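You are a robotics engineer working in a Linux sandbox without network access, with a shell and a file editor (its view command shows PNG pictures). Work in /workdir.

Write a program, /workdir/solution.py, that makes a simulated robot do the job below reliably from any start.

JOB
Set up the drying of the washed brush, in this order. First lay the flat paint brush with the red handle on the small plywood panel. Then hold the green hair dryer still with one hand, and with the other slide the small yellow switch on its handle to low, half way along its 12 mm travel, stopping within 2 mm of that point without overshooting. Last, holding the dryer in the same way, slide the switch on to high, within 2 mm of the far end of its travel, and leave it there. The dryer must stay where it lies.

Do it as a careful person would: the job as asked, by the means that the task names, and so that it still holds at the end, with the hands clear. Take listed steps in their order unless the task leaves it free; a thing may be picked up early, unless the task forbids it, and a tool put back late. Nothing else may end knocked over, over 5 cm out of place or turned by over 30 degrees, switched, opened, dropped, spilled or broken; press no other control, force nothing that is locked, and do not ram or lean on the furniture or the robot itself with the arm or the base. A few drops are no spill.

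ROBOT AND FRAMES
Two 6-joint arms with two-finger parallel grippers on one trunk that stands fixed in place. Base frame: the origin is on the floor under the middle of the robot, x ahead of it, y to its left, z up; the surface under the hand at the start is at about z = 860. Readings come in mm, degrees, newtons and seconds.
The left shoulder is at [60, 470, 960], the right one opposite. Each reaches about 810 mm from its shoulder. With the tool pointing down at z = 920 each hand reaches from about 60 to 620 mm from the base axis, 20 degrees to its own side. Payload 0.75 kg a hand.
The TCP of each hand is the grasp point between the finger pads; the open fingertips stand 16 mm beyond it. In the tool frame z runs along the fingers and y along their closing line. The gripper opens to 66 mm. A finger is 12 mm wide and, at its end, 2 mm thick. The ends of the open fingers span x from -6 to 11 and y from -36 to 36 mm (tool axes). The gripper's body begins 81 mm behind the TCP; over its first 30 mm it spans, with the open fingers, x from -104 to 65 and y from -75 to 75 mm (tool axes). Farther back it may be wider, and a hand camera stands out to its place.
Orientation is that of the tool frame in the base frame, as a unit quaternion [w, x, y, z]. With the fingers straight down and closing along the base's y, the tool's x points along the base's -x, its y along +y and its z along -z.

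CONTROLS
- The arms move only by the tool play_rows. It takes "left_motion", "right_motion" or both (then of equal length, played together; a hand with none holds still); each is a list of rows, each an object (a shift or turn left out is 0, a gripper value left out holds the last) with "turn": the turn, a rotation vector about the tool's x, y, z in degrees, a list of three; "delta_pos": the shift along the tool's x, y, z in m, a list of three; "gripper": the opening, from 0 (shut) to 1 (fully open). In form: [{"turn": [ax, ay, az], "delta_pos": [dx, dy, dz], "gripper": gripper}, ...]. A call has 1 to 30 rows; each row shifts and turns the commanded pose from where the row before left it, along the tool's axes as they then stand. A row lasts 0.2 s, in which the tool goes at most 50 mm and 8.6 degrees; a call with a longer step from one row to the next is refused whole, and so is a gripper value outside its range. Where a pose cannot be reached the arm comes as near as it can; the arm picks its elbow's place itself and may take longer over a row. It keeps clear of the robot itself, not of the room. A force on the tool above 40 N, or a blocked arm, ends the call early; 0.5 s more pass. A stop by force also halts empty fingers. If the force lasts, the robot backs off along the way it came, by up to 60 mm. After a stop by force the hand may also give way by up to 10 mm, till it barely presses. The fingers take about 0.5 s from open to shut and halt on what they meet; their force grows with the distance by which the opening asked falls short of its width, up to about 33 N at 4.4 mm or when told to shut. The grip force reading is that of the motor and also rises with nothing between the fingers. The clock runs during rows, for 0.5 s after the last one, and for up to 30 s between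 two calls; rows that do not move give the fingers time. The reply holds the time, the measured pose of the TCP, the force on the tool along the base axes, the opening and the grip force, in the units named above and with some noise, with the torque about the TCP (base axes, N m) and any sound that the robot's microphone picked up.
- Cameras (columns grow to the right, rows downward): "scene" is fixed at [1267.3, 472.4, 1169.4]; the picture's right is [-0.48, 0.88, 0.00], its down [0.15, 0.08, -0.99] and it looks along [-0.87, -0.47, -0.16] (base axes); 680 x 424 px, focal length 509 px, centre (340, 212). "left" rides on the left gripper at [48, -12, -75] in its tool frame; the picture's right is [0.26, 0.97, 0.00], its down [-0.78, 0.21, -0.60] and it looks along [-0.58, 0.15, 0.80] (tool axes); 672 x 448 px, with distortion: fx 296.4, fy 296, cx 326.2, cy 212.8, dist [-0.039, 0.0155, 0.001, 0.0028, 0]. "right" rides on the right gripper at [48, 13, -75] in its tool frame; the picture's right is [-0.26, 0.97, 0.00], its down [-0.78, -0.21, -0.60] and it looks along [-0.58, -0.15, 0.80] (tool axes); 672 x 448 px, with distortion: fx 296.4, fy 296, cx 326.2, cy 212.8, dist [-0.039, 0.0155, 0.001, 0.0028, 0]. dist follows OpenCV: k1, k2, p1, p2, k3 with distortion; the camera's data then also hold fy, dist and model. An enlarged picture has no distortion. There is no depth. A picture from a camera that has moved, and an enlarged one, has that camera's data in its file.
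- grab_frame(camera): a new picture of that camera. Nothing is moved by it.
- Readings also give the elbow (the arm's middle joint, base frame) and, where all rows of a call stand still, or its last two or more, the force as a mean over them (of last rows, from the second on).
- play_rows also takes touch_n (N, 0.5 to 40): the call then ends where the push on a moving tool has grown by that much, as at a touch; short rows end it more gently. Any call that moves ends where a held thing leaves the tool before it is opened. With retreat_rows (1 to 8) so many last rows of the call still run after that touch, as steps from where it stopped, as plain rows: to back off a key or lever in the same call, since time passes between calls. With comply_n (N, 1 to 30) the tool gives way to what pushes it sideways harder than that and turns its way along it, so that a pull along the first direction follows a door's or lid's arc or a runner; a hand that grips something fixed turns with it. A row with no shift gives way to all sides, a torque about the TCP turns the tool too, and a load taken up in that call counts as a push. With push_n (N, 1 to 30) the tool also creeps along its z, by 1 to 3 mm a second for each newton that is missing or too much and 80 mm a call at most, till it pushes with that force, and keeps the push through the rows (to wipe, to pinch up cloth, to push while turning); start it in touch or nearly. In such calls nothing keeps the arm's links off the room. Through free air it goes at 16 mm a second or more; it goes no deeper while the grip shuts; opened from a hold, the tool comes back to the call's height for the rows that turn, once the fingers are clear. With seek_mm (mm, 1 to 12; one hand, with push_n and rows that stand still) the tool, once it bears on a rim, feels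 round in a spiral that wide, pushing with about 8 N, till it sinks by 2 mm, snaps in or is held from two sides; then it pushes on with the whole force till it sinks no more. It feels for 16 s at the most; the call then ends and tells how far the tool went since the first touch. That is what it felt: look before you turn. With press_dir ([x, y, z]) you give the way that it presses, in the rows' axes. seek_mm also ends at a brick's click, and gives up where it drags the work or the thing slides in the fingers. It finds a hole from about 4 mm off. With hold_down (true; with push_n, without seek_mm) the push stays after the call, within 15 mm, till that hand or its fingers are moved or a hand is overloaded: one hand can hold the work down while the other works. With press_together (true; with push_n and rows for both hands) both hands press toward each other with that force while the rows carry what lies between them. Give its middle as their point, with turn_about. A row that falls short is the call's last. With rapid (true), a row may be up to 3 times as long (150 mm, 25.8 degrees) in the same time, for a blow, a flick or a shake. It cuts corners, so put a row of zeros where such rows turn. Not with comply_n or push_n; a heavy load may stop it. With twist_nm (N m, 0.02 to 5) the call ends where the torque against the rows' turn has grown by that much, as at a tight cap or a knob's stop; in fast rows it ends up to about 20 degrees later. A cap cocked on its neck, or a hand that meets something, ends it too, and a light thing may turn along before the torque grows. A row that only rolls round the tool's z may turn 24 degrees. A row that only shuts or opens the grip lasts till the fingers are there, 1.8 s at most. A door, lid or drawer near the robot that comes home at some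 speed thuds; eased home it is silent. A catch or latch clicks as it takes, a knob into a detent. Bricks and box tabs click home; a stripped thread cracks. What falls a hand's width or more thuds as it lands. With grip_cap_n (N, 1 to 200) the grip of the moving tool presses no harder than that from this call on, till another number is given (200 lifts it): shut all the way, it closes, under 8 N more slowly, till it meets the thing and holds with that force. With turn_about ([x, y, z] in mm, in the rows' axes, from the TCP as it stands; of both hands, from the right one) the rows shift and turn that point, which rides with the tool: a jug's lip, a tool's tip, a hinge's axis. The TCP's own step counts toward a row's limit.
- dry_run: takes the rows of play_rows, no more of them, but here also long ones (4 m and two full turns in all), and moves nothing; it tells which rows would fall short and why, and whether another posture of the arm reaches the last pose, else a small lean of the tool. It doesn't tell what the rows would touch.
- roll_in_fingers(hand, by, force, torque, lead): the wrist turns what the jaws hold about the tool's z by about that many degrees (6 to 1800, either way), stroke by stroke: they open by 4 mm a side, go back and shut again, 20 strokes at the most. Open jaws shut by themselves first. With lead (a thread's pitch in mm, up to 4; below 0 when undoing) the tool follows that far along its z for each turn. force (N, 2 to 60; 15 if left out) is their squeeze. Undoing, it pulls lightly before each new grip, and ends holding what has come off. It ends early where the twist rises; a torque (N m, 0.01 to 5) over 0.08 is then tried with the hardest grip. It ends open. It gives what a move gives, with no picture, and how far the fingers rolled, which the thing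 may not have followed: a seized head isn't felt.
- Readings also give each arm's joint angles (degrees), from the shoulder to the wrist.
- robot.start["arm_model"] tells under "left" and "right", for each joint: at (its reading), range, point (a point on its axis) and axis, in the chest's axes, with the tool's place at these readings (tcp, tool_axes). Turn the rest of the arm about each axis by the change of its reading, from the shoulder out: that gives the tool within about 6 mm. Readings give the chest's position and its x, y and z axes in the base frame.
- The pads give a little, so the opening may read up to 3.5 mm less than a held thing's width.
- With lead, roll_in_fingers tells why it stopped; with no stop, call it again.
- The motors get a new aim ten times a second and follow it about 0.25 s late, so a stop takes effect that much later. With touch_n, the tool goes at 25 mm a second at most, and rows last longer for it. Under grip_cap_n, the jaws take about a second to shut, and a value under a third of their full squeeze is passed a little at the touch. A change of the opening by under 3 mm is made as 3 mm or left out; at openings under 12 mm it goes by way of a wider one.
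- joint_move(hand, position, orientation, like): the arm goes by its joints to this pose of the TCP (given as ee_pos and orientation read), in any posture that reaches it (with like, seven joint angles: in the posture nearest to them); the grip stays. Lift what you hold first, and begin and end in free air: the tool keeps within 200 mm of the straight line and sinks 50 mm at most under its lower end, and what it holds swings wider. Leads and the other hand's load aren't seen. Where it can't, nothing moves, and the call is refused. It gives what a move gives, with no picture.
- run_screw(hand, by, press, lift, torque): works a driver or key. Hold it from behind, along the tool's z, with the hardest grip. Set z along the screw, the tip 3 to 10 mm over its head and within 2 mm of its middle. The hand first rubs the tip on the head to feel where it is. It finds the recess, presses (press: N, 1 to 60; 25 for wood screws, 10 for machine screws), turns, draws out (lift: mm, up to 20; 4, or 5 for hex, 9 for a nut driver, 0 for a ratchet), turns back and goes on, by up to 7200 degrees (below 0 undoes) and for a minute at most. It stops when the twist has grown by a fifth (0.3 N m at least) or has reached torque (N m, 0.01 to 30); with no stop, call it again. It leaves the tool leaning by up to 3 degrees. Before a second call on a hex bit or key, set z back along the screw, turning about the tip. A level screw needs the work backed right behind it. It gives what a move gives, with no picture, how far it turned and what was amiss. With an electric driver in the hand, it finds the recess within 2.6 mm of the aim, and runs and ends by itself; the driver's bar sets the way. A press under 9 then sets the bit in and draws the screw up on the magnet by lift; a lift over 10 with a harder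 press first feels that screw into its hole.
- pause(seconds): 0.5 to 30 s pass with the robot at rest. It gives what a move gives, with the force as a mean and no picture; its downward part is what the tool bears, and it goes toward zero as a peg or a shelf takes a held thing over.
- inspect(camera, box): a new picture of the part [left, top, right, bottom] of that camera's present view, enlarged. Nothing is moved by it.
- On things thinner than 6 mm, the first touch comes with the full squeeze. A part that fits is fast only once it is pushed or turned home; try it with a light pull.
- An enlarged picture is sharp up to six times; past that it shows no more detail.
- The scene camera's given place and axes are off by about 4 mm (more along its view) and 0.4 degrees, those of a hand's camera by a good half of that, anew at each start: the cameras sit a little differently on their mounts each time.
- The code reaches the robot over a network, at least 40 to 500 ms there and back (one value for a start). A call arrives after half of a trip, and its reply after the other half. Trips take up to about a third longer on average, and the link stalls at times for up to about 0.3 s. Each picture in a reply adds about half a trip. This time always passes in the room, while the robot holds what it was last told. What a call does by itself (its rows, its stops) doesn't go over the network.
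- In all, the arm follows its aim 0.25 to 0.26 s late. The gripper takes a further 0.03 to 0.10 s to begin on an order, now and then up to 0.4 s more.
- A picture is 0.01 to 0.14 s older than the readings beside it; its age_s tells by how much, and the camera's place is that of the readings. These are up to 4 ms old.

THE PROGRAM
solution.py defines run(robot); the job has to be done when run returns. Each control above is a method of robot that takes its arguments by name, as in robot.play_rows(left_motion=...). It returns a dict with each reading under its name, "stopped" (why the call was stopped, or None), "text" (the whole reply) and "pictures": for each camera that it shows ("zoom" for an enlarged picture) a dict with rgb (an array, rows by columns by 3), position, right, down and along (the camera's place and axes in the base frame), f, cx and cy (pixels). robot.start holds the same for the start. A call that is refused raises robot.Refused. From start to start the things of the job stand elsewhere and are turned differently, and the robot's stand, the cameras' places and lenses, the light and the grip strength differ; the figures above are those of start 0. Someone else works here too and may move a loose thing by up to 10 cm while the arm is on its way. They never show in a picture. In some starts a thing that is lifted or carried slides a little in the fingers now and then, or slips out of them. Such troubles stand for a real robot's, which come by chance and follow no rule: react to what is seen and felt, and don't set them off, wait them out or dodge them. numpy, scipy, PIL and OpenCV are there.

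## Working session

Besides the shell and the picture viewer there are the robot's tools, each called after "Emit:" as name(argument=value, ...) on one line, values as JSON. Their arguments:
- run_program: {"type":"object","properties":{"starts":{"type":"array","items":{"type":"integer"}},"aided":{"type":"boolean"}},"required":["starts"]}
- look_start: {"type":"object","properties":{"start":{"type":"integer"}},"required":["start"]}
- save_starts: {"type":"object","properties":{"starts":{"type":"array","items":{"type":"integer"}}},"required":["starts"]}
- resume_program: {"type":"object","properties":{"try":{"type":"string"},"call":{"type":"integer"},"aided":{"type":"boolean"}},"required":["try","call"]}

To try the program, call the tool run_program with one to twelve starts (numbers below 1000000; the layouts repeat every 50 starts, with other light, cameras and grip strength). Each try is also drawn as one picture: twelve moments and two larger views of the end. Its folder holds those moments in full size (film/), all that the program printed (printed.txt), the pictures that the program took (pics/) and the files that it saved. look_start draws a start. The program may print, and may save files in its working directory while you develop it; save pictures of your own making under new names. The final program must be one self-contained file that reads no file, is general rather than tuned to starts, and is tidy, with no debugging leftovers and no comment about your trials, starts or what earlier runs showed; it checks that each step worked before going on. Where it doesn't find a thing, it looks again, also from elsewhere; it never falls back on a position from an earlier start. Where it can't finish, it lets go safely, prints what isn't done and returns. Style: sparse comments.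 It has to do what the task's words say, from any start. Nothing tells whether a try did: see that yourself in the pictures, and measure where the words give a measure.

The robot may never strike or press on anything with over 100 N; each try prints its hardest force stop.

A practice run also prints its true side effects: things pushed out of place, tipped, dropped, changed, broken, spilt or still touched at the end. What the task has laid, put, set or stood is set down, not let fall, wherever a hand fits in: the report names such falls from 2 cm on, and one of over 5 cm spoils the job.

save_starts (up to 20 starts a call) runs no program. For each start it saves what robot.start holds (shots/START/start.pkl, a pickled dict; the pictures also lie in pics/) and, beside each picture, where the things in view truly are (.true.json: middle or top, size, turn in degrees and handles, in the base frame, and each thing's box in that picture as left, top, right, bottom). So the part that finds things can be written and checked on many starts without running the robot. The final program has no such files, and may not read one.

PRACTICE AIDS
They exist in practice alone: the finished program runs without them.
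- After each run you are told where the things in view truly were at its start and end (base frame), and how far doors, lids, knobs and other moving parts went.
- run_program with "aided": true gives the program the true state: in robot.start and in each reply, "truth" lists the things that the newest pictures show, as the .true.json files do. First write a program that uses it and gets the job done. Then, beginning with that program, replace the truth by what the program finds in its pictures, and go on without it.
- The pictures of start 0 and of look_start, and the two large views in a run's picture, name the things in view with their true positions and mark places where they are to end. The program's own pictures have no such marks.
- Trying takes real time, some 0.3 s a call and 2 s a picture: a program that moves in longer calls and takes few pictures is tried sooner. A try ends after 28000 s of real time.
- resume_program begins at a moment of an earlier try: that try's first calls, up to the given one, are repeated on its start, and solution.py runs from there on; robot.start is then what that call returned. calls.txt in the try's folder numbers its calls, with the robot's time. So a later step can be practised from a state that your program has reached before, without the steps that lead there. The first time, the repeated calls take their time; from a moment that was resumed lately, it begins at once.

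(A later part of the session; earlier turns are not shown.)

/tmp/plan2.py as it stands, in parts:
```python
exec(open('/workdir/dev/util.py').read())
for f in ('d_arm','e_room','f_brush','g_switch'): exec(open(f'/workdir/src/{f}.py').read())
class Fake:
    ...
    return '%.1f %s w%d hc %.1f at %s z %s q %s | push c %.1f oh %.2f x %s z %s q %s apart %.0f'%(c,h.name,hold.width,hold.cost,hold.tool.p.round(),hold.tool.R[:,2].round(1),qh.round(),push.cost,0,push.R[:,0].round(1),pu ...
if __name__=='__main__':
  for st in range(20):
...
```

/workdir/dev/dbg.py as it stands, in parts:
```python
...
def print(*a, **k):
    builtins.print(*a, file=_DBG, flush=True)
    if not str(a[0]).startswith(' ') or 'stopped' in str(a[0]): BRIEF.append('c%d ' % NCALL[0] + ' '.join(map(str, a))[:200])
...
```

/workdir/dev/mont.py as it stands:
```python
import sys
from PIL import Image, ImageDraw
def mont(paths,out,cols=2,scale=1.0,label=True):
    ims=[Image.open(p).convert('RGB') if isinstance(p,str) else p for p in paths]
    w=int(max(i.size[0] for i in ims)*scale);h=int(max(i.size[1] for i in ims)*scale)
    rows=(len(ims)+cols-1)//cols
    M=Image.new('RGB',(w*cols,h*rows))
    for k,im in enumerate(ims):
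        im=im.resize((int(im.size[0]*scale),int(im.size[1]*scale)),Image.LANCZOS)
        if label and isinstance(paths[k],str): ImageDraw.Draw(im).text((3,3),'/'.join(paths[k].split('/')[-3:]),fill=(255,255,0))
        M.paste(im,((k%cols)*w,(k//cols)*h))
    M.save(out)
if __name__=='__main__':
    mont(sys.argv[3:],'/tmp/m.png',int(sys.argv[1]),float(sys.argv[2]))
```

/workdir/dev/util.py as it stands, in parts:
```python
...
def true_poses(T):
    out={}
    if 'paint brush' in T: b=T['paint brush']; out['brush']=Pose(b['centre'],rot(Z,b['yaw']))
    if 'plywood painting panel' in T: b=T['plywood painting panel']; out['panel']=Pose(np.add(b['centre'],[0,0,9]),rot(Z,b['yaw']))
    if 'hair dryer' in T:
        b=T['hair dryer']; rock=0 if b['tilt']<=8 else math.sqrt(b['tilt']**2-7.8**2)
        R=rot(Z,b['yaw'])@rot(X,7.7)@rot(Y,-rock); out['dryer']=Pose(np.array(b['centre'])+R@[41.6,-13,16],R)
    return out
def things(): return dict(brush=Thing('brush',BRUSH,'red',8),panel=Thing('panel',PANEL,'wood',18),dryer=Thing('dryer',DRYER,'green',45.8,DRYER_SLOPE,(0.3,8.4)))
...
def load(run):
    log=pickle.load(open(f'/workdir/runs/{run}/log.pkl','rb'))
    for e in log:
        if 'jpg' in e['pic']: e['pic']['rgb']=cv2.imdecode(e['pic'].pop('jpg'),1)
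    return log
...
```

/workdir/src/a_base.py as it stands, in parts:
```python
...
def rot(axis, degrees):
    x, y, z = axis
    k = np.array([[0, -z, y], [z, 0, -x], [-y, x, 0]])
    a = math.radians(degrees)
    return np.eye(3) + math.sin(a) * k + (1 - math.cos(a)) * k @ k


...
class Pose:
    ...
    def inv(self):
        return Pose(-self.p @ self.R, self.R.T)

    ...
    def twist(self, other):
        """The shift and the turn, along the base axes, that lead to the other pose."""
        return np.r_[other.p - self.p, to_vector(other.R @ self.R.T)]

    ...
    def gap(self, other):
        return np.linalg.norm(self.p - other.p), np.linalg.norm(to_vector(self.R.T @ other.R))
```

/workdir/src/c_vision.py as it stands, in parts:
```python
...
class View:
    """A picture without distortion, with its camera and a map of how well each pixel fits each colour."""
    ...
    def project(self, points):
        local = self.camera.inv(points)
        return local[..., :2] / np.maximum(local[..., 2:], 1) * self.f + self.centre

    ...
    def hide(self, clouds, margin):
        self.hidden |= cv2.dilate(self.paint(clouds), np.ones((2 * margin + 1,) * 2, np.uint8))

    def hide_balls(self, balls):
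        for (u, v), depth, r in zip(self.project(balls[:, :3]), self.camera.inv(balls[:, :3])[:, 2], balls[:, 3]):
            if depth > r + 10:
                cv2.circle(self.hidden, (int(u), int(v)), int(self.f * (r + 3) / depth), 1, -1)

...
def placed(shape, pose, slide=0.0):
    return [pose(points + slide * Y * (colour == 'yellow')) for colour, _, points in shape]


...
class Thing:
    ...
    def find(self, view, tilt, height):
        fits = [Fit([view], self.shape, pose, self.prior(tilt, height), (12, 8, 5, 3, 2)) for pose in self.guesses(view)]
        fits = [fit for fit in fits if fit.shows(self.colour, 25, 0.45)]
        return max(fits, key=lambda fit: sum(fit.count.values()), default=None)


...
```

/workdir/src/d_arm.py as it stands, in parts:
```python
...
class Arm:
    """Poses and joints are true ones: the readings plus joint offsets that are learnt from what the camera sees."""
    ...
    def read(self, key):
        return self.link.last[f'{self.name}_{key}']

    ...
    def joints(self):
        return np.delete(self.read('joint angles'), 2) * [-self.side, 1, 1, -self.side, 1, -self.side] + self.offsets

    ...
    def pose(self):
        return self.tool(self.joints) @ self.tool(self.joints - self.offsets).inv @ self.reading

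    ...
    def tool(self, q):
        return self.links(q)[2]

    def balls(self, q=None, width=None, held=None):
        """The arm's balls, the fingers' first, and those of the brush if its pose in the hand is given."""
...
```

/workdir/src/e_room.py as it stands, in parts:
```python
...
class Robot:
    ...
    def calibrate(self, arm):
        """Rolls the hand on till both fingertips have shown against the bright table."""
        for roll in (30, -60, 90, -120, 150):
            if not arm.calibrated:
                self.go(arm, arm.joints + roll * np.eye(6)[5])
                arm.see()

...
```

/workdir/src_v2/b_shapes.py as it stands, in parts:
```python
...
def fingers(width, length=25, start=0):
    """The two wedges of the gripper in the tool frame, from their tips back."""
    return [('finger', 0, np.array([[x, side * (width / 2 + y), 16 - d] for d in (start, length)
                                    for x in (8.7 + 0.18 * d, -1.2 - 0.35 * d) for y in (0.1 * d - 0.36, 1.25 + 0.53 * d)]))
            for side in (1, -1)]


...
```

View /tmp/m.png

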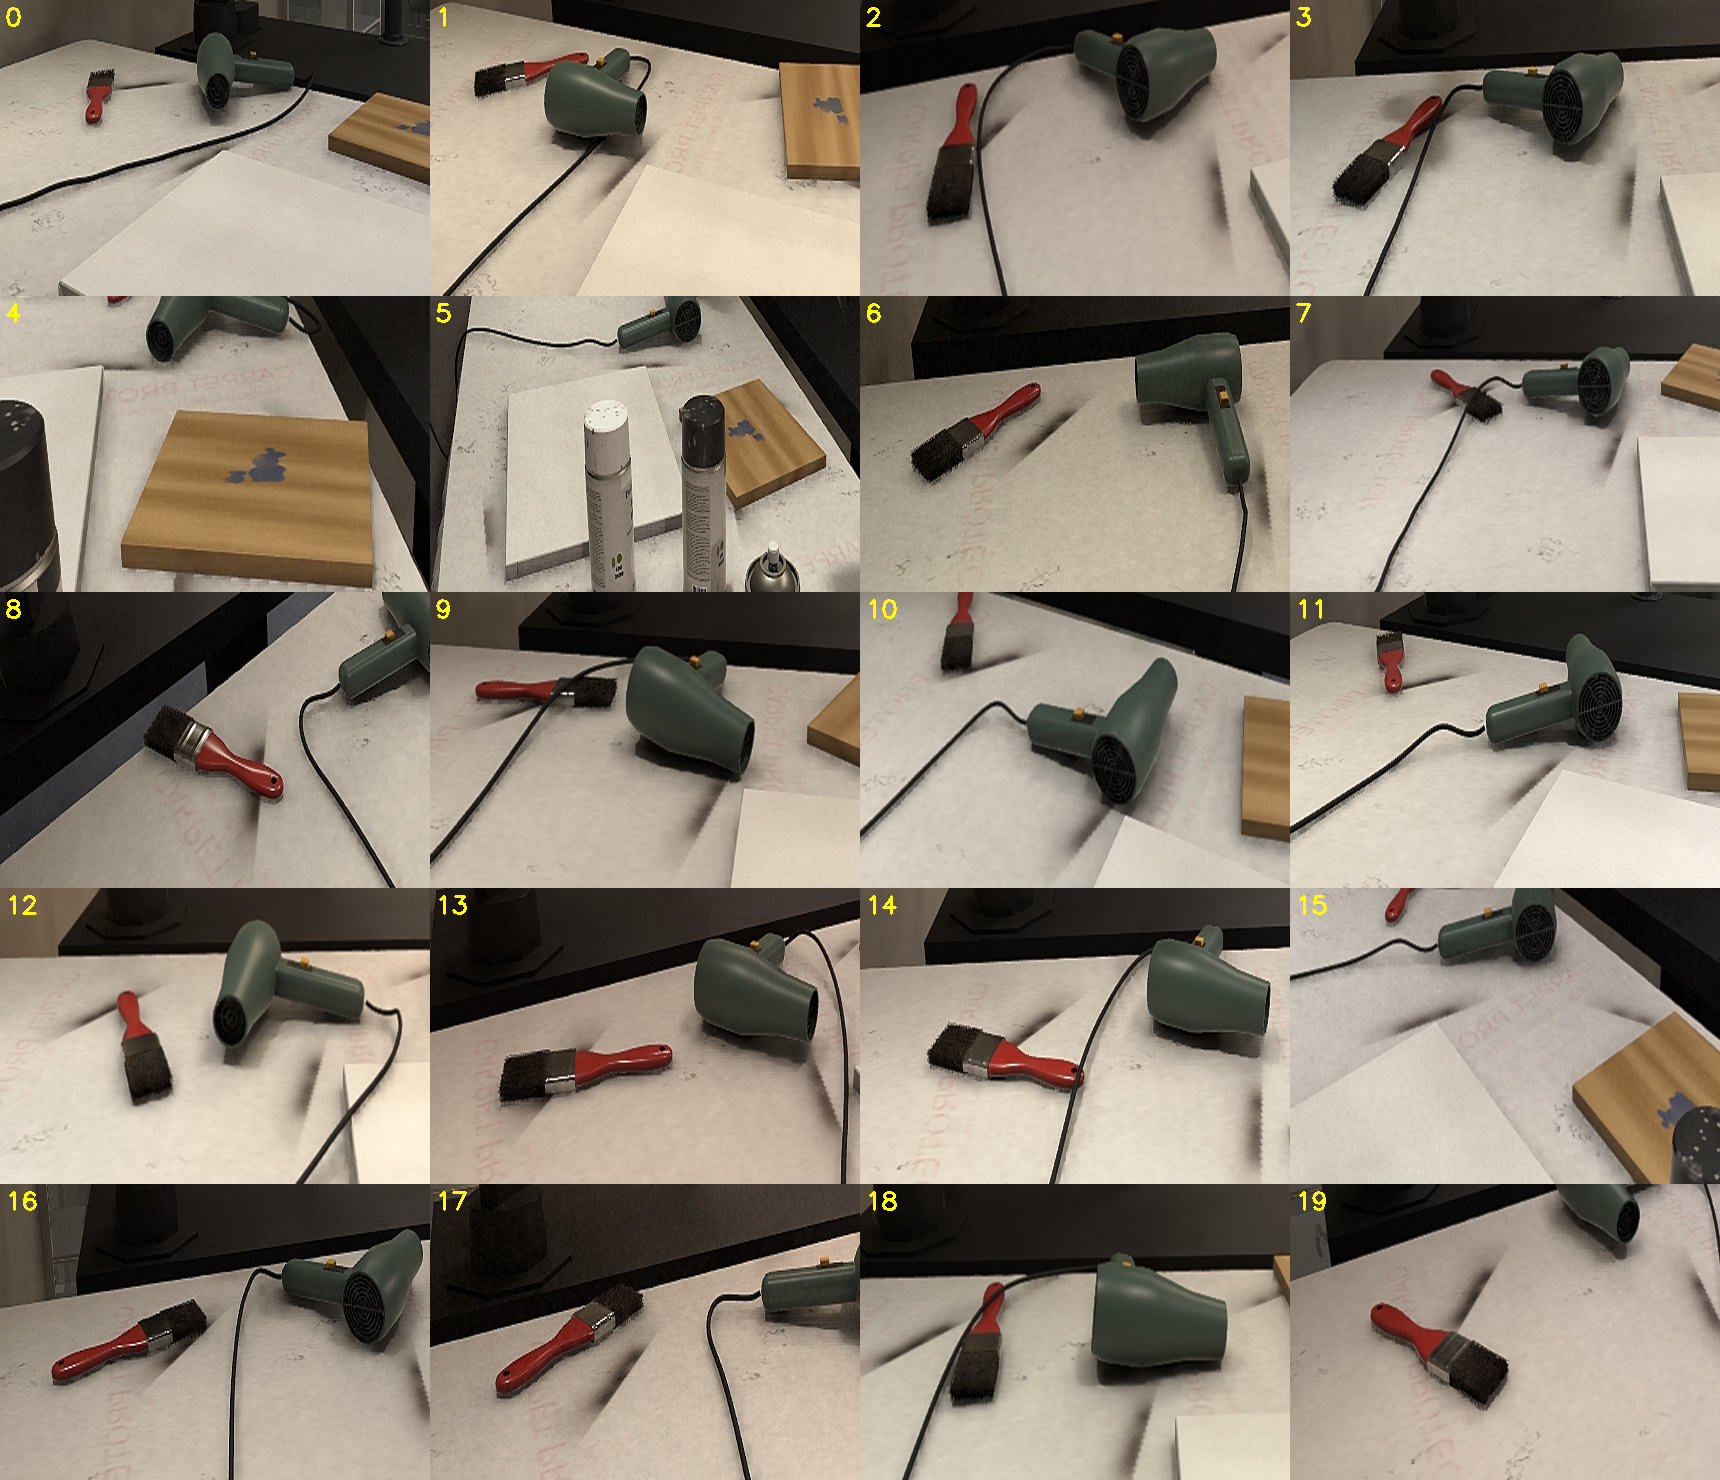

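```bash
cd /workdir/runs; cut -c1-230 016_start3/dbg.txt | head -22; echo; grep -n -A12 "lower.*left" 016_start5/dbg.txt | cut -c1-230 | head -30;  grep -n -A12 "lower.*left" 016_start9/dbg.txt | cut -c1-230 | head -30; python3 ../dev/mont.py 2 1.0 016_start3/f005* 016_start3/f007* 016_start3/f008* 016_start9/f005* 016_start9/f007* 016_start5/f005*
```

```text
  f001 c1 find dryer [ 444.  -240.5  902.6] -32.3 up [2.6 6.1] err [-6.6  1.4 -6.9  1.4  5.1  2.6] {'yellow': (14, 1.0), 'plate': (7, 0.3), 'green': (85, 0.53)}
  f002 c1 find panel [425.7 261.7 870.3] 122.3 up [-0.4  0. ] err [-1.3  2.7 -7.7 -0.3 -0.2  0.3] {'wood': (77, 0.96)}
  f003 c1 find brush [ 516.5 -442.2  871.9] -24.8 up [ 0.3 -0.8] err [17.5  5.8  3.9 -0.8  0.1 -0.8] {'red': (64, 0.77), 'bristle': (42, 0.79)}
 go c1-2 0.0s left [-62.6  36.9  28.3  -0.1 115.6 -32.5] miss [0.5 0.  2.1] w 66.0
 go c3-4 0.0s right [  0.  -16.6  99.8   0.   96.8   5.6] miss [-3.6 -1.   2. ] w 66.0
 go c4-5 0.0s left [-37.1   6.2  64.3   0.  109.5 -37.4] miss [-3.6  1.3  7.7] w 66.0
  f004 c6 find panel [427.9 258.6 876.7] 119.8 up [0.1 0.7] err [ 0.9 -0.4 -1.3 -0.2  0.7 -2.2] {'wood': (79, 0.99)}
 learn c6-6 0.0s left [-0.  -0.  -0.1  0.6 -0.3 -0. ] lens [ 48.5 -13.1 -78.2] True
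 go c6-7 0.0s left [  0.  -16.6  99.8   0.   96.8 -36.9] miss [-3.2 -1.5  3.9] w 66.0
 go c7-8 0.0s right [ 34.9   9.5  73.6   0.   96.9 -31.6] miss [ 3.3  2.2 -2.2] w 66.0
  f005 c9 find dryer [ 454.9 -247.4  909.9] -31.3 up [10.3  5. ] err [ 4.3 -5.5  0.3 -3.7 -0.7  3.4] {'yellow': (30, 1.0), 'plate': (60, 0.91), 'green': (113, 0.62)}
 learn c9-9 0.0s right [-0.1 -0.4 -0.2  9.8  1.9  0. ] lens [ 47.   13.2 -75.3] True
  f006 c10 find brush [ 516.5 -442.4  871.8] -24.8 up [ 0.2 -0.6] err [17.5  5.6  3.8 -0.6  0.  -0.8] {'red': (64, 0.77), 'bristle': (41, 0.77)}
 is_laid c9-10 0.2s False
 go c10-11 0.0s right [ 4.5 12.7 77.3  0.  90.   1. ] miss [-1.5 -2.1 -5.2] w 66.0
  f007 c12 find brush [ 475.7 -391.4  870.8] -22.7 up [-2.6  1.6] err [-23.3  56.6   2.8   2.5   1.8   1.3] {'red': (61, 1.0), 'bristle': (60, 1.0)}
 go c12-13 0.0s right [  28.6   -9.9  120.7  -20.    55.3 -118.9] miss [-2.  -0.   3.2] w 66.0
 settle c13-14 0.0s right miss [ 1.  -0.8  2.7  0.9 -1.2  0.1] lag [ 1.5  0.4 -5.5]
  f008 c15 fit brush [ 473.6 -395.6  870.9] -22.0 up [-2.6  1.6] err [-25.4  52.4   2.9   2.5   1.8   1.9] {'red': (2, 0.01)}
Brush: the brush is not where the right hand saw it.
  f009 c16 find brush [ 516.6 -442.2  871.9] -24.7 up [ 0.3 -0.6] err [17.6  5.8  3.9 -0.7  0.  -0.7] {'red': (65, 0.78), 'bristle': (41, 0.77)}
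 is_laid c15-16 0.3s False

43: lower c56-68 0.0s left True tip [460.2 231.1 882.4] F [0.3, 0.0, 14.6]
44- jaws c69-70 0.0s left (66.0,) w 66.0 F 0.0
45- go c71-72 0.0s left [   0.   -16.5   99.8    0.    96.8 -113.4] miss [-4.5  5.   2.7] w 66.0
46-  f014 c73 find brush [453.2 180.8 872.5] 101.1 up [-0.4  0.5] err [ -9.8 -22.2 -13.5  -0.4   0.4   0.1] {'red': (53, 0.9), 'bristle': (36, 1.0)}
47- go c73-74 0.0s left [ -35.7   21.    41.9    0.6  102.2 -151.9] miss [ 2.3  0.3 -0.4] w 66.0
48-  f015 c75 find panel [460.2 193.4 877.4] 102.5 up [-1.   0.6] err [  -2.8   -2.6   -0.6   -0.7   -1.7 -177.5] {'wood': (72, 0.94)}
49- learn c75-75 0.0s left [-0.  -0.1 -0.1  0.5 -0.2  1. ] lens [ 46.9 -10.6 -75.8] True
50- go c75-76 0.0s left [ -35.4   12.8   70.3    0.3   81.8 -151.3] miss [-2.6  4.2 15.5] w 66.0
51-  f016 c77 find brush [464.1 202.  896.4] 102.4 up [-3.2 -1.2] err [ 1.1 -1.  10.4 -2.9 -1.8  1.5] {'red': (122, 0.99), 'bristle': (58, 0.97)}
52- is_laid c72-77 0.8s False
53- go c77-78 0.0s left [ -34.5   12.2   73.5    0.2   79.4 -150.9] miss [-2.4  2.9 14.8] w 66.0
54-  f017 c79 find brush [464.  201.9 896.3] 102.5 up [-3.4 -0.7] err [ 1.  -1.1 10.3 -3.2 -1.4  1.5] {'red': (118, 1.0), 'bristle': (58, 0.97)}
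55- go c79-80 0.0s left [ -16.8    6.5   99.6  -27.7   61.4 -108.3] miss [-2.5  1.4 13.4] w 66.0
--
62: lower c90-101 0.0s left True tip [458.2 235.9 882.7] F [6.0, 0.7, 12.9]
63- jaws c102-103 0.0s left (0,) w 50.2 F 24.2
64- take c102-103 0.0s (None, 'left ferrule in hand [35.5  1.2 -5.3]', 'true', array([-5.5, 34.1, -3.6]))
65- go c104-105 0.0s left [ -21.1   13.1  100.1  -25.5   55.7 -110.7] miss [ 2.1 -2.2 16.4] w 50.2
66-  f020 c106 find panel NONE
67- settle c106-107 0.0s left miss [ 0.9 -0.4  4.3 -0.6 -0.7  0.1] lag [ -2.6   2.2 -18.4]
68: lower c107-124 0.0s left True tip [454.4 231.7 882. ] F [1.5, 0.4, 15.6]
69- jaws c125-126 0.0s left (66.0,) w 65.5 F 0.0
70- go c127-128 0.0s left [   0.   -16.5   99.8    0.    96.8 -109.1] miss [-0.5  1.7  7. ] w 66.0
71-  f021 c129 find brush [445.7 176.7 872.1] 101.4 up [-0.4  0.6] err [-10.3 -21.3 -13.9  -0.5   0.5   0.4] {'red': (56, 0.92), 'bristle': (35, 1.0)}
72- go c129-130 0.0s left [ -36.2   19.8   43.8    0.6  101.4 -152. ] miss [ 3.   1.  -0.5] w 66.0
73-  f022 c131 find panel [457.7 199.1 877.8] -77.6 up [-0.  -0.2] err [-1.3  2.1 -0.2 -0.   0.2  2.4] {'wood': (72, 0.97)}
74- learn c131-131 0.0s left [-0.  -0.1 -0.1  0.6 -0.3  1. ] lens [ 46.9 -10.6 -75.8] True
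75- go c131-132 0.0s left [ -35.5   11.9   71.6    0.3   81.5 -151.3] miss [-2.9  6.  13.7] w 66.0
76-  f023 c133 find brush [457.2 197.5 895.8] 102.6 up [-3.9 -0.9] err [ 1.2 -0.5  9.8 -3.6 -1.7  1.6] {'red': (123, 1.0), 'bristle': (58, 0.97)}
77- is_laid c128-133 0.8s False
43: lower c57-69 0.0s left True tip [456.  177.7 882.1] F [1.5, -0.4, 12.9]
44- jaws c70-71 0.0s left (66.0,) w 65.6 F 0.1
45- go c72-73 0.0s left [  -0.   -16.6   99.8    0.    96.8 -143.3] miss [-0.5 -1.7  8.5] w 66.0
46-  f014 c74 find brush [457.8 159.5 879.3] 126.4 up [0.3 0.9] err [-29.2  -8.5  -6.7  -0.3   0.9  -1.6] {'red': (80, 0.9), 'bristle': (13, 0.3)}
47- go c74-75 0.0s left [ -40.9   -2.9   80.4    1.6   72.5 -153.2] miss [ 3.1 -5.6 -2.2] w 66.0
48-  f015 c76 find panel [475.3 151.2 879.6] 148.7 up [-0.5 -1.3] err [ -3.7  -9.8   1.6  -1.7  -1.4 178.7] {'wood': (74, 1.0)}
49- learn c76-76 0.0s left [ 0.1 -0.3 -0.  -4.5  1.  -1.7] lens [ 45.4 -11.8 -71.9] True
50- go c76-77 0.0s left [ -39.4   21.3   57.     0.4   86.7 -151.5] miss [ 2.  -1.2 -3.8] w 66.0
51-  f016 c78 find brush [479.4 153.7 899.2] 126.6 up [-6.1 -2.9] err [ -7.6 -14.3  13.2  -3.1  -6.   -1.3] {'red': (114, 0.99), 'bristle': (55, 0.92)}
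52- is_laid c73-78 0.8s False
53- go c78-79 0.0s left [ -38.1   21.5   58.4    0.3   85.2 -151.1] miss [ 2.4 -1.  -8.2] w 66.0
54-  f017 c80 find brush [479.4 153.7 897.8] 126.7 up [-5.7 -2.7] err [ -7.6 -14.3  11.8  -2.9  -5.6  -1.2] {'red': (109, 0.96), 'bristle': (53, 0.87)}
55- go c80-81 0.0s left [ -31.3    2.4  106.1  -13.    42.5 -150.1] miss [0.8 0.9 7.1] w 66.0
--
62: lower c91-106 0.0s left True tip [453.1 185.9 882.8] F [-0.9, 1.6, 13.3]
63- jaws c107-108 0.0s left (0,) w 50.2 F 32.8
64- take c107-108 0.0s (None, 'left ferrule in hand [ 35.7   0.1 -11.2]', 'true', array([-35.8,  17.7,  -3.6]))
65- go c109-110 0.0s left [ -32.7   12.7  102.1  -13.1   42.3 -151.2] miss [ 3.  -1.9 -0.1] w 50.2
66-  f020 c111 find panel [474.4 153.3 884.8] 150.4 up [0.3 0.6] err [  -5.6   -7.7    6.8   -0.9   -0.6 -179.6] {'wood': (66, 0.85)}
67- settle c111-112 0.0s left miss [ 2.  -1.1 -3.   0.5 -0.4  0. ] lag [-4.6  2.7  1.9]
68: lower c112-125 0.0s left True tip [451.4 177.3 881.9] F [-2.8, 3.3, 13.3]
69- jaws c126-127 0.0s left (66.0,) w 65.6 F 0.1
70- go c128-129 0.0s left [  -0.   -16.6   99.8    0.    96.8 -149.4] miss [-1.2 -1.5  8.6] w 66.0
71-  f021 c130 find brush [451.1 151.9 877.2] 125.4 up [0.3 0.7] err [-34.9  -8.1  -8.8  -0.1   0.8  -1.6] {'red': (78, 0.89), 'bristle': (13, 0.3)}
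72- go c130-131 0.0s left [ -41.    -3.    80.6    1.6   72.5 -153.2] miss [ 3.  -5.6 -3.5] w 66.0
73-  f022 c132 find panel [471.  152.  878.4] 149.7 up [-0.2 -0.5] err [ -8.  -11.    0.4  -0.6  -0.5 179.7] {'wood': (76, 1.0)}
74- learn c132-132 0.0s left [ 0.1 -0.3  0.  -4.6  1.  -1.9] lens [ 45.4 -11.8 -71.9] True
75- go c132-133 0.0s left [ -39.4   20.8   57.8    0.4   86.5 -151.5] miss [ 2.5 -1.7 -4.4] w 66.0
76-  f023 c134 find brush [477.4 144.6 899.4] 126.2 up [-5.9 -2.1] err [ -8.6 -15.4  13.4  -3.5  -5.3  -0.7] {'red': (105, 0.97), 'bristle': (51, 0.84)}
77- is_laid c129-134 0.8s False
```

View /tmp/m.png

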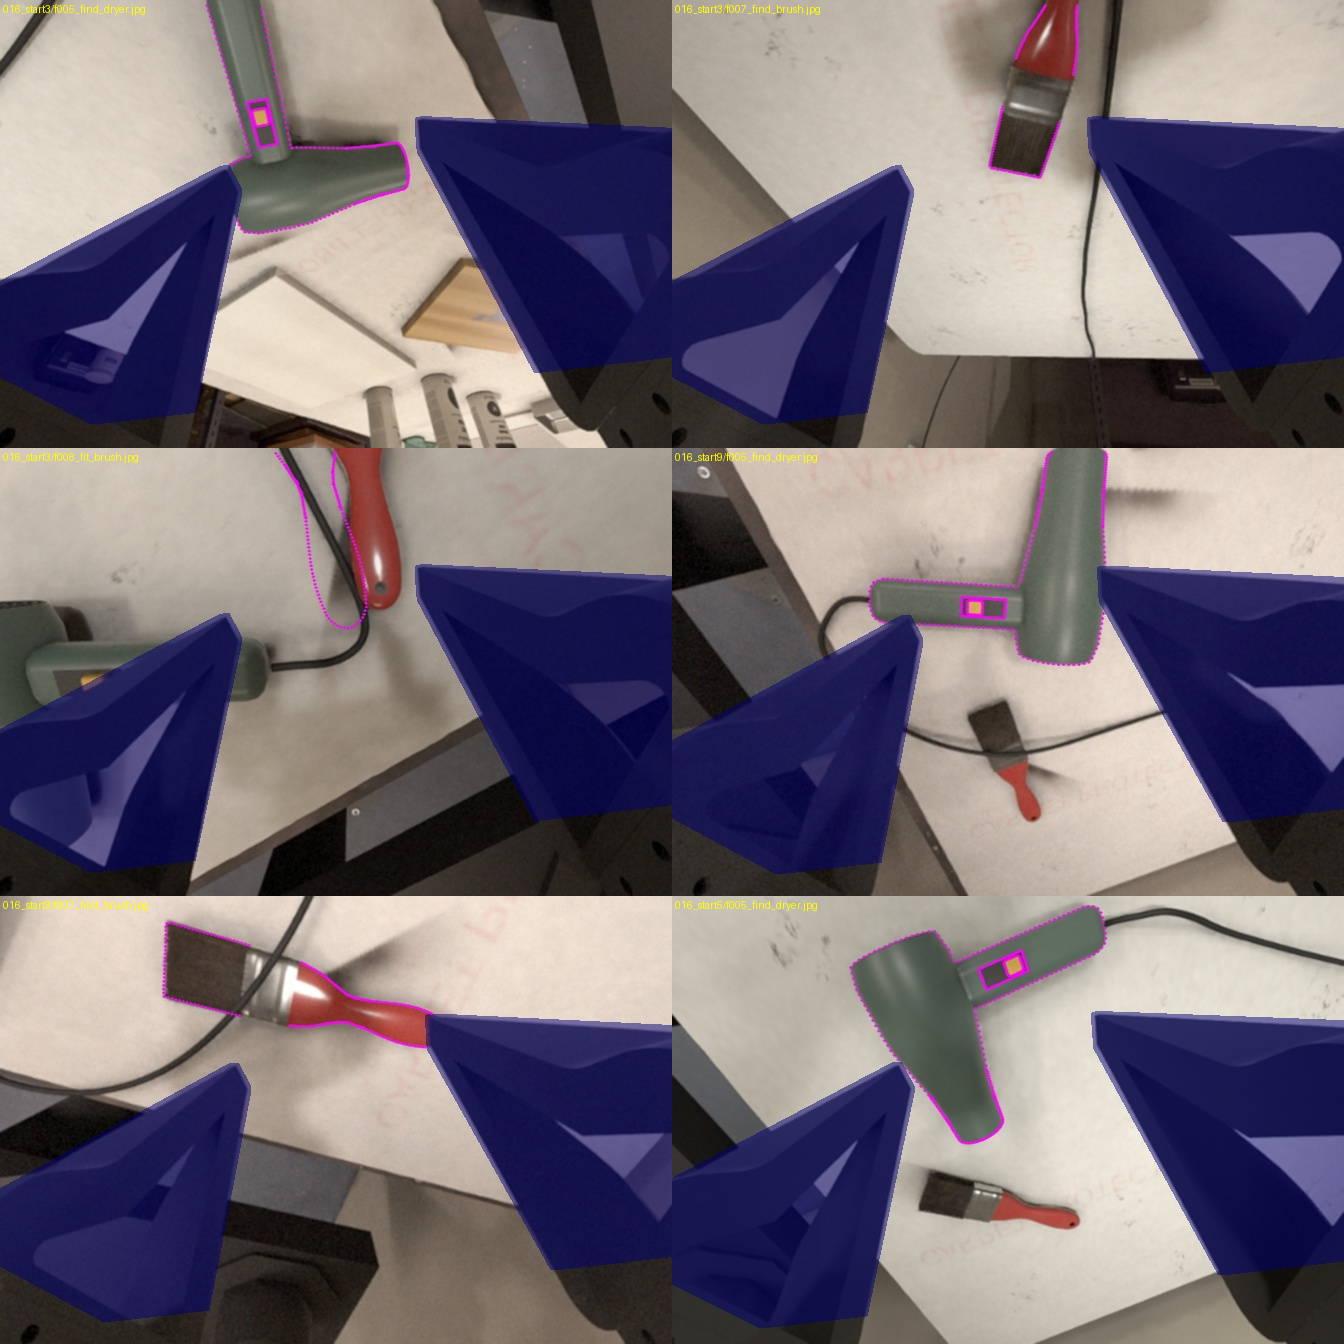

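```bash
cd /workdir; cat /tmp/plan2.py | head -40; cat > /tmp/resid.py <<'E'
exec(open('/workdir/dev/util.py').read())
for f in ('d_arm',): exec(open(f'/workdir/src/{f}.py').read())
from scipy.optimize import least_squares
import re
class FL:
    pass
def arms(run):
    s=int(run.split('start')[1])
    st=pickle.load(open(f'/workdir/shots/{s}/start.pkl','rb'))
    L=FL(); L.last=st
    A={n:Arm(L,n) for n in ('left','right')}; A['left'].other=A['right']; A['right'].other=A['left']
    return L,A
def sightings(run):
    L,A=arms(run); T=things(); out=[]
    for k,e in enumerate(load(run)):
        if e['cam']=='scene' or e['zoom']: continue
        L.last=e['state']; a=A[e['cam']]; a.calibrate(e['pic'])
        v=View(e['pic'],a.white,a.pose@a.lens)
        v.hide(placed(fingers(a.width,62),a.pose),int(1+v.f/100)); v.hide_balls(a.other.balls())
        tp=true_poses(e['truth'])
        for name in ('dryer','panel','brush'):
            if name not in tp: continue
            t=T[name]; true=tp[name]
            if name=='brush' and abs(true.p[2]-868)>1 : continue
            uv=v.project(true(t.middle))
            if not(0<uv[0]<672 and -40<uv[1]<300) or np.linalg.norm(true.p-v.camera.p)>520: continue
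            t.pose=true
            f=t.find(v,4,20)
            if f and sum(f.count.values())>(60 if name=='panel' else 110):
                p=f.pose
                if name=='panel' and p.gap(true)[1]>90: p=p@Pose(R=rot(Z,180))
                if p.gap(true)[1]<15 and p.gap(true)[0]<70: out.append((a.name,name,k,a.joints.copy(),a.pose.inv@p,true,a.pose))
    return A,out
if __name__=='__main__':
  for run in sys.argv[1:]:
    A,S=sightings(run); pickle.dump(S,open(f'/tmp/sight_{run}.pkl','wb'))
    for n,a in A.items():
        s=[x for x in S if x[0]==n]
        if len(s)<2: continue
        def res(o,x): 
            _,name,k,q,held,true,rd=x
            return true.twist(a.tool(q+o)@a.tool(q).inv@rd@held)
        W={'dryer':np.array([2,2,2,1,1,1.]),'panel':np.array([2,2,3,1,1,1.]),'brush':np.array([3,3,10,5,5,1.5])}
        r=least_squares(lambda o:np.concatenate([res(o,x)/W[x[1]] for x in s]+[o/3]),np.zeros(6),loss='soft_l1')
        print(run,n,'offsets',r.x)
        for x in s[:12]: print('   ',x[1],x[2],x[3].round(),'raw',res(0*r.x,x).round(1),'res',res(r.x,x).round(1))
E
(python3 /tmp/resid.py 015_start0 015_start2 016_start7 > /tmp/r1.txt & python3 /tmp/resid.py 015_start4 016_start6 016_start1 > /tmp/r2.txt; wait); cat /tmp/r1.txt /tmp/r2.txt | cut -c1-200
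```

```text
exec(open('/workdir/dev/util.py').read())
for f in ('d_arm','e_room','f_brush','g_switch'): exec(open(f'/workdir/src/{f}.py').read())
class Fake:
    def __init__(s,st): s.start=pickle.load(open(f'/workdir/shots/{st}/start.pkl','rb'))
def world(st):
    r=Robot(Fake(st)); T={x['name']:x for x in json.load(open(f'/workdir/shots/{st}/pics/000_scene.true.json'))['things']}; tp=true_poses(T)
    for t in (r.brush,r.panel,r.dryer): t.pose=t.resting(tp[t.name])
    return r
def plan(r):
    j=SwitchJob(r); o=[x for a in (r.left,r.right) for x in j.pairs(a)]
    if not o: return 'NONE'
    c,h,hold,push=min(o,key=lambda x:x[0]); D=r.dryer.pose
    qh=h.postures(hold.way_in(D))[-1]; qs=h.other.postures(push.way_in(D))[2]
    return '%.1f %s w%d hc %.1f at %s z %s q %s | push c %.1f oh %.2f x %s z %s q %s apart %.0f'%(c,h.name,hold.width,hold.cost,hold.tool.p.round(),hold.tool.R[:,2].round(1),qh.round(),push.cost,0,push.R[:,0].round(1),push.R[:,2].round(1),qs.round(),ball_gaps(h.balls(qh,hold.width and 66),h.other.balls(qs,0)).min())
if __name__=='__main__':
  for st in range(20):
    r=world(st); t=time.time(); print(st,plan(r),'%.1fs'%(time.time()-t))
015_start0 left offsets [ 0.53  0.11 -0.46 -0.44  2.01 -1.38]
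    panel 2 [-34.  -2.  75.   0. 108.  33.] raw [11.1 -9.6  0.8 -1.  -1.6 -1.5] res [ 0.8  0.1 -0.2 -0.4 -0.   0.3]
    dryer 5 [-57.  36.  37.  -0.  76. 153.] raw [ 2.4 -6.6  3.1 -0.1 -1.9 -1.7] res [-0.2  1.4  1.2  0.7  0.  -0.2]
    dryer 8 [ -72.   31.   63.   22.   59. -148.] raw [ -4.7 -10.7   2.3  -1.1  -0.9  -2.9] res [-0.4 -0.5 -1.1 -0.4  0.4 -0.4]
015_start0 right offsets [ 0.66 -0.12  0.19 -0.96 -0.74 -0.39]
    brush 1 [29. -9. 94.  0. 96. 59.] raw [-10.8  -0.3   5.6  -3.8  -1.7  -1.5] res [-4.1  2.4  9.8 -4.3 -2.8 -0.5]
    dryer 4 [ 49.  13.  69.  -1.  83. 124.] raw [-2.8 -2.  -0.6 -0.4  0.8 -1.8] res [ 1.  -0.  -0.2 -0.6 -0.4 -0.9]
015_start2 left offsets [-0.53 -0.15  0.05  1.14 -0.22  1.4 ]
    dryer 1 [-63.  37.  28.   0. 116. -32.] raw [ 5.3  0.8 -7.8  1.5  0.6  2.1] res [ 3.6 -3.4 -4.4  1.7 -0.5  0.7]
    panel 3 [-26.   7.  63.  -1. 111. -38.] raw [-7.7 -2.4  0.1 -0.3  0.7  0.7] res [-3.3 -0.4  2.   0.5 -0.  -0.9]
    dryer 6 [ -58.   33.   40.    0.   78. -151.] raw [-1.8  0.9 -0.2 -1.5  1.3  1.5] res [-0.3  0.5  1.9 -0.8 -0.3  0.1]
015_start2 right offsets [-0.08 -0.54  0.52  0.93 -0.84  1.85]
    dryer 2 [39. -0. 84.  0. 96. 68.] raw [-0.7 -3.5 -4.7 -0.2  0.5  2.8] res [ 1.1 -0.6 -1.7  1.   0.4  1. ]
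    brush 2 [39. -0. 84.  0. 96. 68.] raw [-3.4  3.   9.3 -2.6  2.   0.2] res [-9.3  4.9  7.2 -1.3  2.  -1.6]
    dryer 5 [ 48.  19.  62.  -1.  84. 124.] raw [ 5.5 -5.5 -0.6 -3.7 -1.5  1.7] res [ 0.9 -0.3 -0.2 -2.1 -1.  -0. ]
    dryer 9 [  49.   23.   67.  -13.   90. -162.] raw [ 2.5 -3.8  1.1 -1.7  0.4  2.5] res [ 0.9  0.   2.  -0.1  0.3  0.8]
    brush 9 [  49.   23.   67.  -13.   90. -162.] raw [ 5.  -2.1  6.8 -0.7 -0.4  2.7] res [-3.6  1.1  1.2  0.9 -0.6  1. ]
016_start7 left offsets [-0.88 -0.11 -0.21  0.87 -0.72  2.53]
    panel 2 [-42.  11.  59.  -0. 111. -70.] raw [-7.   9.2 -3.3 -0.2  0.9  2.6] res [ 1.8  1.6 -0.3 -0.3 -0.5 -0.5]
    dryer 8 [ -38.   21.   65.  -22.   87. -108.] raw [ 4.5  8.6 -3.8 -2.9 13.   2.9] res [ 3.9 -0.8  1.  -2.9 10.8 -0.1]
    panel 14 [ -35.   -5.   78.    1.   92. -128.] raw [-10.3   2.9  -4.4   0.3   1.1   3.4] res [-0.4  0.1 -0.2  1.  -0.6  0.3]
    panel 15 [ -29.   -4.   91.   -1.   78. -151.] raw [-6.8  1.6 -3.8 -0.6  1.9  3.6] res [ 0.6 -0.4 -0.5  0.2  0.2  0.3]
    dryer 18 [ -47.    8.   78.   -0.   65. -152.] raw [-1.4  5.5 -7.3 -1.4  2.2  2.5] res [-0.2 -0.6 -2.2 -0.8  0.  -0.5]
    panel 18 [ -47.    8.   78.   -0.   65. -152.] raw [-16.4   5.9  -6.2  -1.1   3.1   3.6] res [-0.2  2.9  0.  -0.4  0.8  0.6]
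    dryer 20 [ -18.   55.   37.  -46.   92. -120.] raw [ 3.8 -0.3  5.1 -0.   2.9  1.8] res [-1.7 -3.6  1.1 -0.1  0.2 -0.4]
016_start7 right offsets [-1.19  0.66 -1.82  2.09  2.9  -0.93]
    dryer 1 [39.  0. 84. -0. 97. 68.] raw [13.2  2.1 -0.6 -0.4 -4.1  1.5] res [ 2.   1.8 -0.4  0.3 -1.5  1.5]
    brush 1 [39.  0. 84. -0. 97. 68.] raw [ 6.2  0.6  9.7 -6.9 -4.6 -2.4] res [-6.3  0.7  9.  -6.4 -1.9 -2.2]
    dryer 3 [ 50.  22.  57.  -1.  86. 123.] raw [ 7.9  5.7  2.3 -0.7 -3.2  0.6] res [ 0.1  0.2  1.1 -0.8 -0.7  0.7]
    brush 5 [ 22.  -4. 100.  -3.  68. 151.] raw [ 5.5 -0.6 10.7 -0.1 -2.   0.1] res [-2.3 -0.  13.3  1.   0.3 -0.6]
    brush 6 [  4. -17. 129.  19.  47. 125.] raw [-1.8 -6.   5.4 -0.6  1.3 -0. ] res [-2.3 -2.1 11.8  1.3  2.7 -0.2]
    dryer 17 [ 53.  31.  47.  -4.  71. 151.] raw [ 5.4  6.9  1.9 -0.2 -2.4 -0.6] res [ 0.4 -1.2  0.4 -0.6 -0.  -0.7]
    dryer 21 [  50.   39.   42.    4.   83. -131.] raw [ 3.5  7.1 -3.1  1.5 -2.3 -0.9] res [-0.5  0.6 -2.7  1.4  0.1 -0.7]
015_start4 left offsets [-0.23 -0.07 -0.14  0.27 -0.18  2.48]
    dryer 1 [-61.  25.  48.   0. 107. -32.] raw [ 5.2  6.6 -2.5  0.4  0.2  3.5] res [-0.  -1.1  0.2  0.2 -0.1  0.8]
    panel 2 [-33.   6.  64.  -1. 110. -37.] raw [-5.   4.3 -1.  -0.7 -0.2  1.9] res [-1.4  0.7  0.6 -0.7 -0.7 -0.8]
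    dryer 5 [ -55.   21.   60.    0.   68. -152.] raw [-0.2  0.2 -2.5 -0.4  1.3  3.2] res [ 0.5 -0.4 -0.6  0.2 -0.2  0.9]
015_start4 right offsets [-1.19 -0.51  0.08  3.95 -0.11 -0.3 ]
    dryer 4 [  44.   29.   49.    0.   88. -124.] raw [ 8.4 -9.3 -8.7 -3.  -2.7 -0.2] res [-0.1  1.1 -1.3  0.2 -0.5 -0.3]
    dryer 8 [  49.   11.   91.    3.   58. -105.] raw [ 4.3 -5.7 -2.8 -5.4 -1.3  2.2] res [ 0.2 -1.1  1.8 -2.4  1.1  0.6]
016_start6 left offsets [ 0.18 -0.66  0.68 -1.25 -0.86  0.34]
    panel 4 [-27.  10.  61.  -1. 110. -37.] raw [ 1.6 10.8 -1.   1.3  0.1  0.7] res [ 1.3  0.9 -0.4 -0.1 -0.1  0.1]
    panel 15 [-12.   4.  67.  -2.  95. 158.] raw [-2.3  9.1 -4.2  1.6  0.3  0.6] res [-1.  -0.  -1.1  0.3 -0.3  0.1]
    panel 16 [-15.   3.  86.  -1.  78. 157.] raw [-1.   7.  -4.1  1.7  0.5  0.2] res [-0.6 -0.2 -1.5  0.3 -0.   0.1]
    panel 17 [-16.   3.  88.  -1.  76. 155.] raw [-0.4  6.4 -3.6  1.5  0.5  0.1] res [-0.2 -0.6 -1.2  0.2  0.   0. ]
    panel 18 [-41.   6. 101.  30.  70.  95.] raw [ 4.9  4.5  2.3  1.7 -0.6 -0. ] res [ 1.3  0.5  0.   0.4 -0.2 -0.2]
    panel 19 [-38.  11. 107.  31.  58.  93.] raw [ 3.5  2.5  1.6  1.4 -0.5 -0.3] res [ 0.2  0.2  0.3  0.1 -0.2 -0.2]
    panel 22 [-12.   4.  67.  -2.  94. 158.] raw [-2.2  9.2 -3.9  1.5  0.2  0.4] res [-0.8  0.1 -0.9  0.3 -0.4 -0.2]
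    panel 23 [-15.   3.  86.  -1.  78. 156.] raw [-1.1  6.9 -4.   1.9  0.5 -0.1] res [-0.7 -0.4 -1.5  0.5 -0.  -0.3]
    dryer 26 [-44.  25.  66.  -3.  45. 156.] raw [ 1.1  4.  -4.9  2.1  0.1 -0.4] res [-0.4  0.1  0.9  0.7  0.2 -0.4]
    dryer 27 [ -41.   32.   51.  -18.   68. -146.] raw [ 1.3  4.8 -6.9  1.4  0.3 -0.1] res [ 0.2 -0.1 -0.3 -0.   0.3 -0.1]
    dryer 28 [ -44.   40.   50.  -17.   60. -148.] raw [ 0.7  2.4 -4.6  1.3  0.2 -0.6] res [ 0.2 -0.7  1.3 -0.1  0.2 -0.4]
    dryer 32 [ -50.   26.   62.    3.   48. -154.] raw [ 3.1  4.2 -4.6  1.1  0.1  0.1] res [ 0.7 -0.2 -0.2 -0.2  0.3 -0.1]
016_start6 right offsets [-0.05 -0.88  1.13  0.62 -1.48 -2.83]
    brush 2 [ 50.   9.  69.   0. 103.  80.] raw [-18.5  -6.2  16.2  -0.7   0.8  -2.7] res [-5.5  8.6 11.5  0.7  0.5  0.2]
    dryer 3 [ 50.   9.  69.   0. 103.  20.] raw [  6.3 -21.8  -4.6  -0.8  -0.1  -2.4] res [ 0.7 -2.5 -0.2  0.5 -0.4  0.5]
    brush 3 [ 50.   9.  69.   0. 103.  20.] raw [-18.9  -9.5  18.2  -1.9  -0.4  -2.6] res [-5.8  5.3 13.5 -0.6 -0.8  0.2]
    dryer 5 [ 40.  20.  64.  -1.  66. 151.] raw [ 0.3 -5.1 -5.9  0.3  1.4 -2.5] res [ 0.9  0.  -0.4  0.5 -0.  -0. ]
    brush 7 [ 10.   1.  96.   1.  70. 152.] raw [-5.  -1.   2.1 -1.3  3.6 -2.3] res [-1.3  2.   3.3 -1.2  2.3  0.3]
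    brush 8 [ 32.   8. 101. -25.  74. -89.] raw [-2.1 -4.3  7.7  0.3  1.  -2. ] res [-0.6  1.2  5.5  1.   1.4  0.9]
    brush 9 [ 30.  12. 106. -27.  65. -88.] raw [-1.8 -3.3  4.1  1.2  1.3 -1.8] res [-1.   1.4  2.3  1.9  1.8  1. ]
    dryer 25 [ 40.  21.  64.   0.  66. 152.] raw [ 0.5 -5.4 -6.   0.3  1.4 -2.5] res [ 1.1 -0.1 -0.3  0.5 -0.1  0. ]
    dryer 31 [ 40.  21.  64.   0.  67. 152.] raw [ 0.4 -5.3 -5.9  0.3  1.3 -1.9] res [ 0.9 -0.  -0.3  0.5 -0.2  0.5]
    dryer 35 [29. 36. 56. 23. 61. 37.] raw [-3.1 -1.6 -4.1 -2.   2.2 -1.2] res [-0.9 -0.5  0.9 -1.6  0.   0.5]
    dryer 37 [ 41.  21.  64.  -0.  67. 152.] raw [-0.3 -5.7 -5.8  0.4  1.3 -1.9] res [ 0.3 -0.4 -0.2  0.6 -0.2  0.6]
    dryer 41 [29. 35. 57. 23. 60. 38.] raw [-2.9 -0.9 -5.  -1.3  2.4 -1.1] res [-0.9  0.1  0.1 -0.9  0.2  0.5]
016_start1 right offsets [-0.91  0.14 -0.54  1.93  0.74 -0.1 ]
    dryer 2 [ 33.  30.  42.  -1.  93. 123.] raw [ 5.3 -4.4  0.3 -1.9 -1.2  0. ] res [ 1.  -2.4 -0.4 -0.6  0.1 -0.2]
    brush 2 [ 33.  30.  42.  -1.  93. 123.] raw [ 6.2 13.4 25.4 -1.3  5.  -2.3] res [ 1.  15.7 21.4 -0.   6.3 -2.5]
    brush 4 [ 11.  10.  83.  -2.  73. 151.] raw [ 0.8 -3.4  4.1 -2.4  1.3  1.1] res [-1.6  0.7  4.9 -0.6  2.   0.2]
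    brush 5 [ 33.  14.  92. -27.  76. -92.] raw [4.  3.5 8.7 1.2 0.4 1.5] res [-1.7  2.   4.7  2.6  1.6 -0.1]
```

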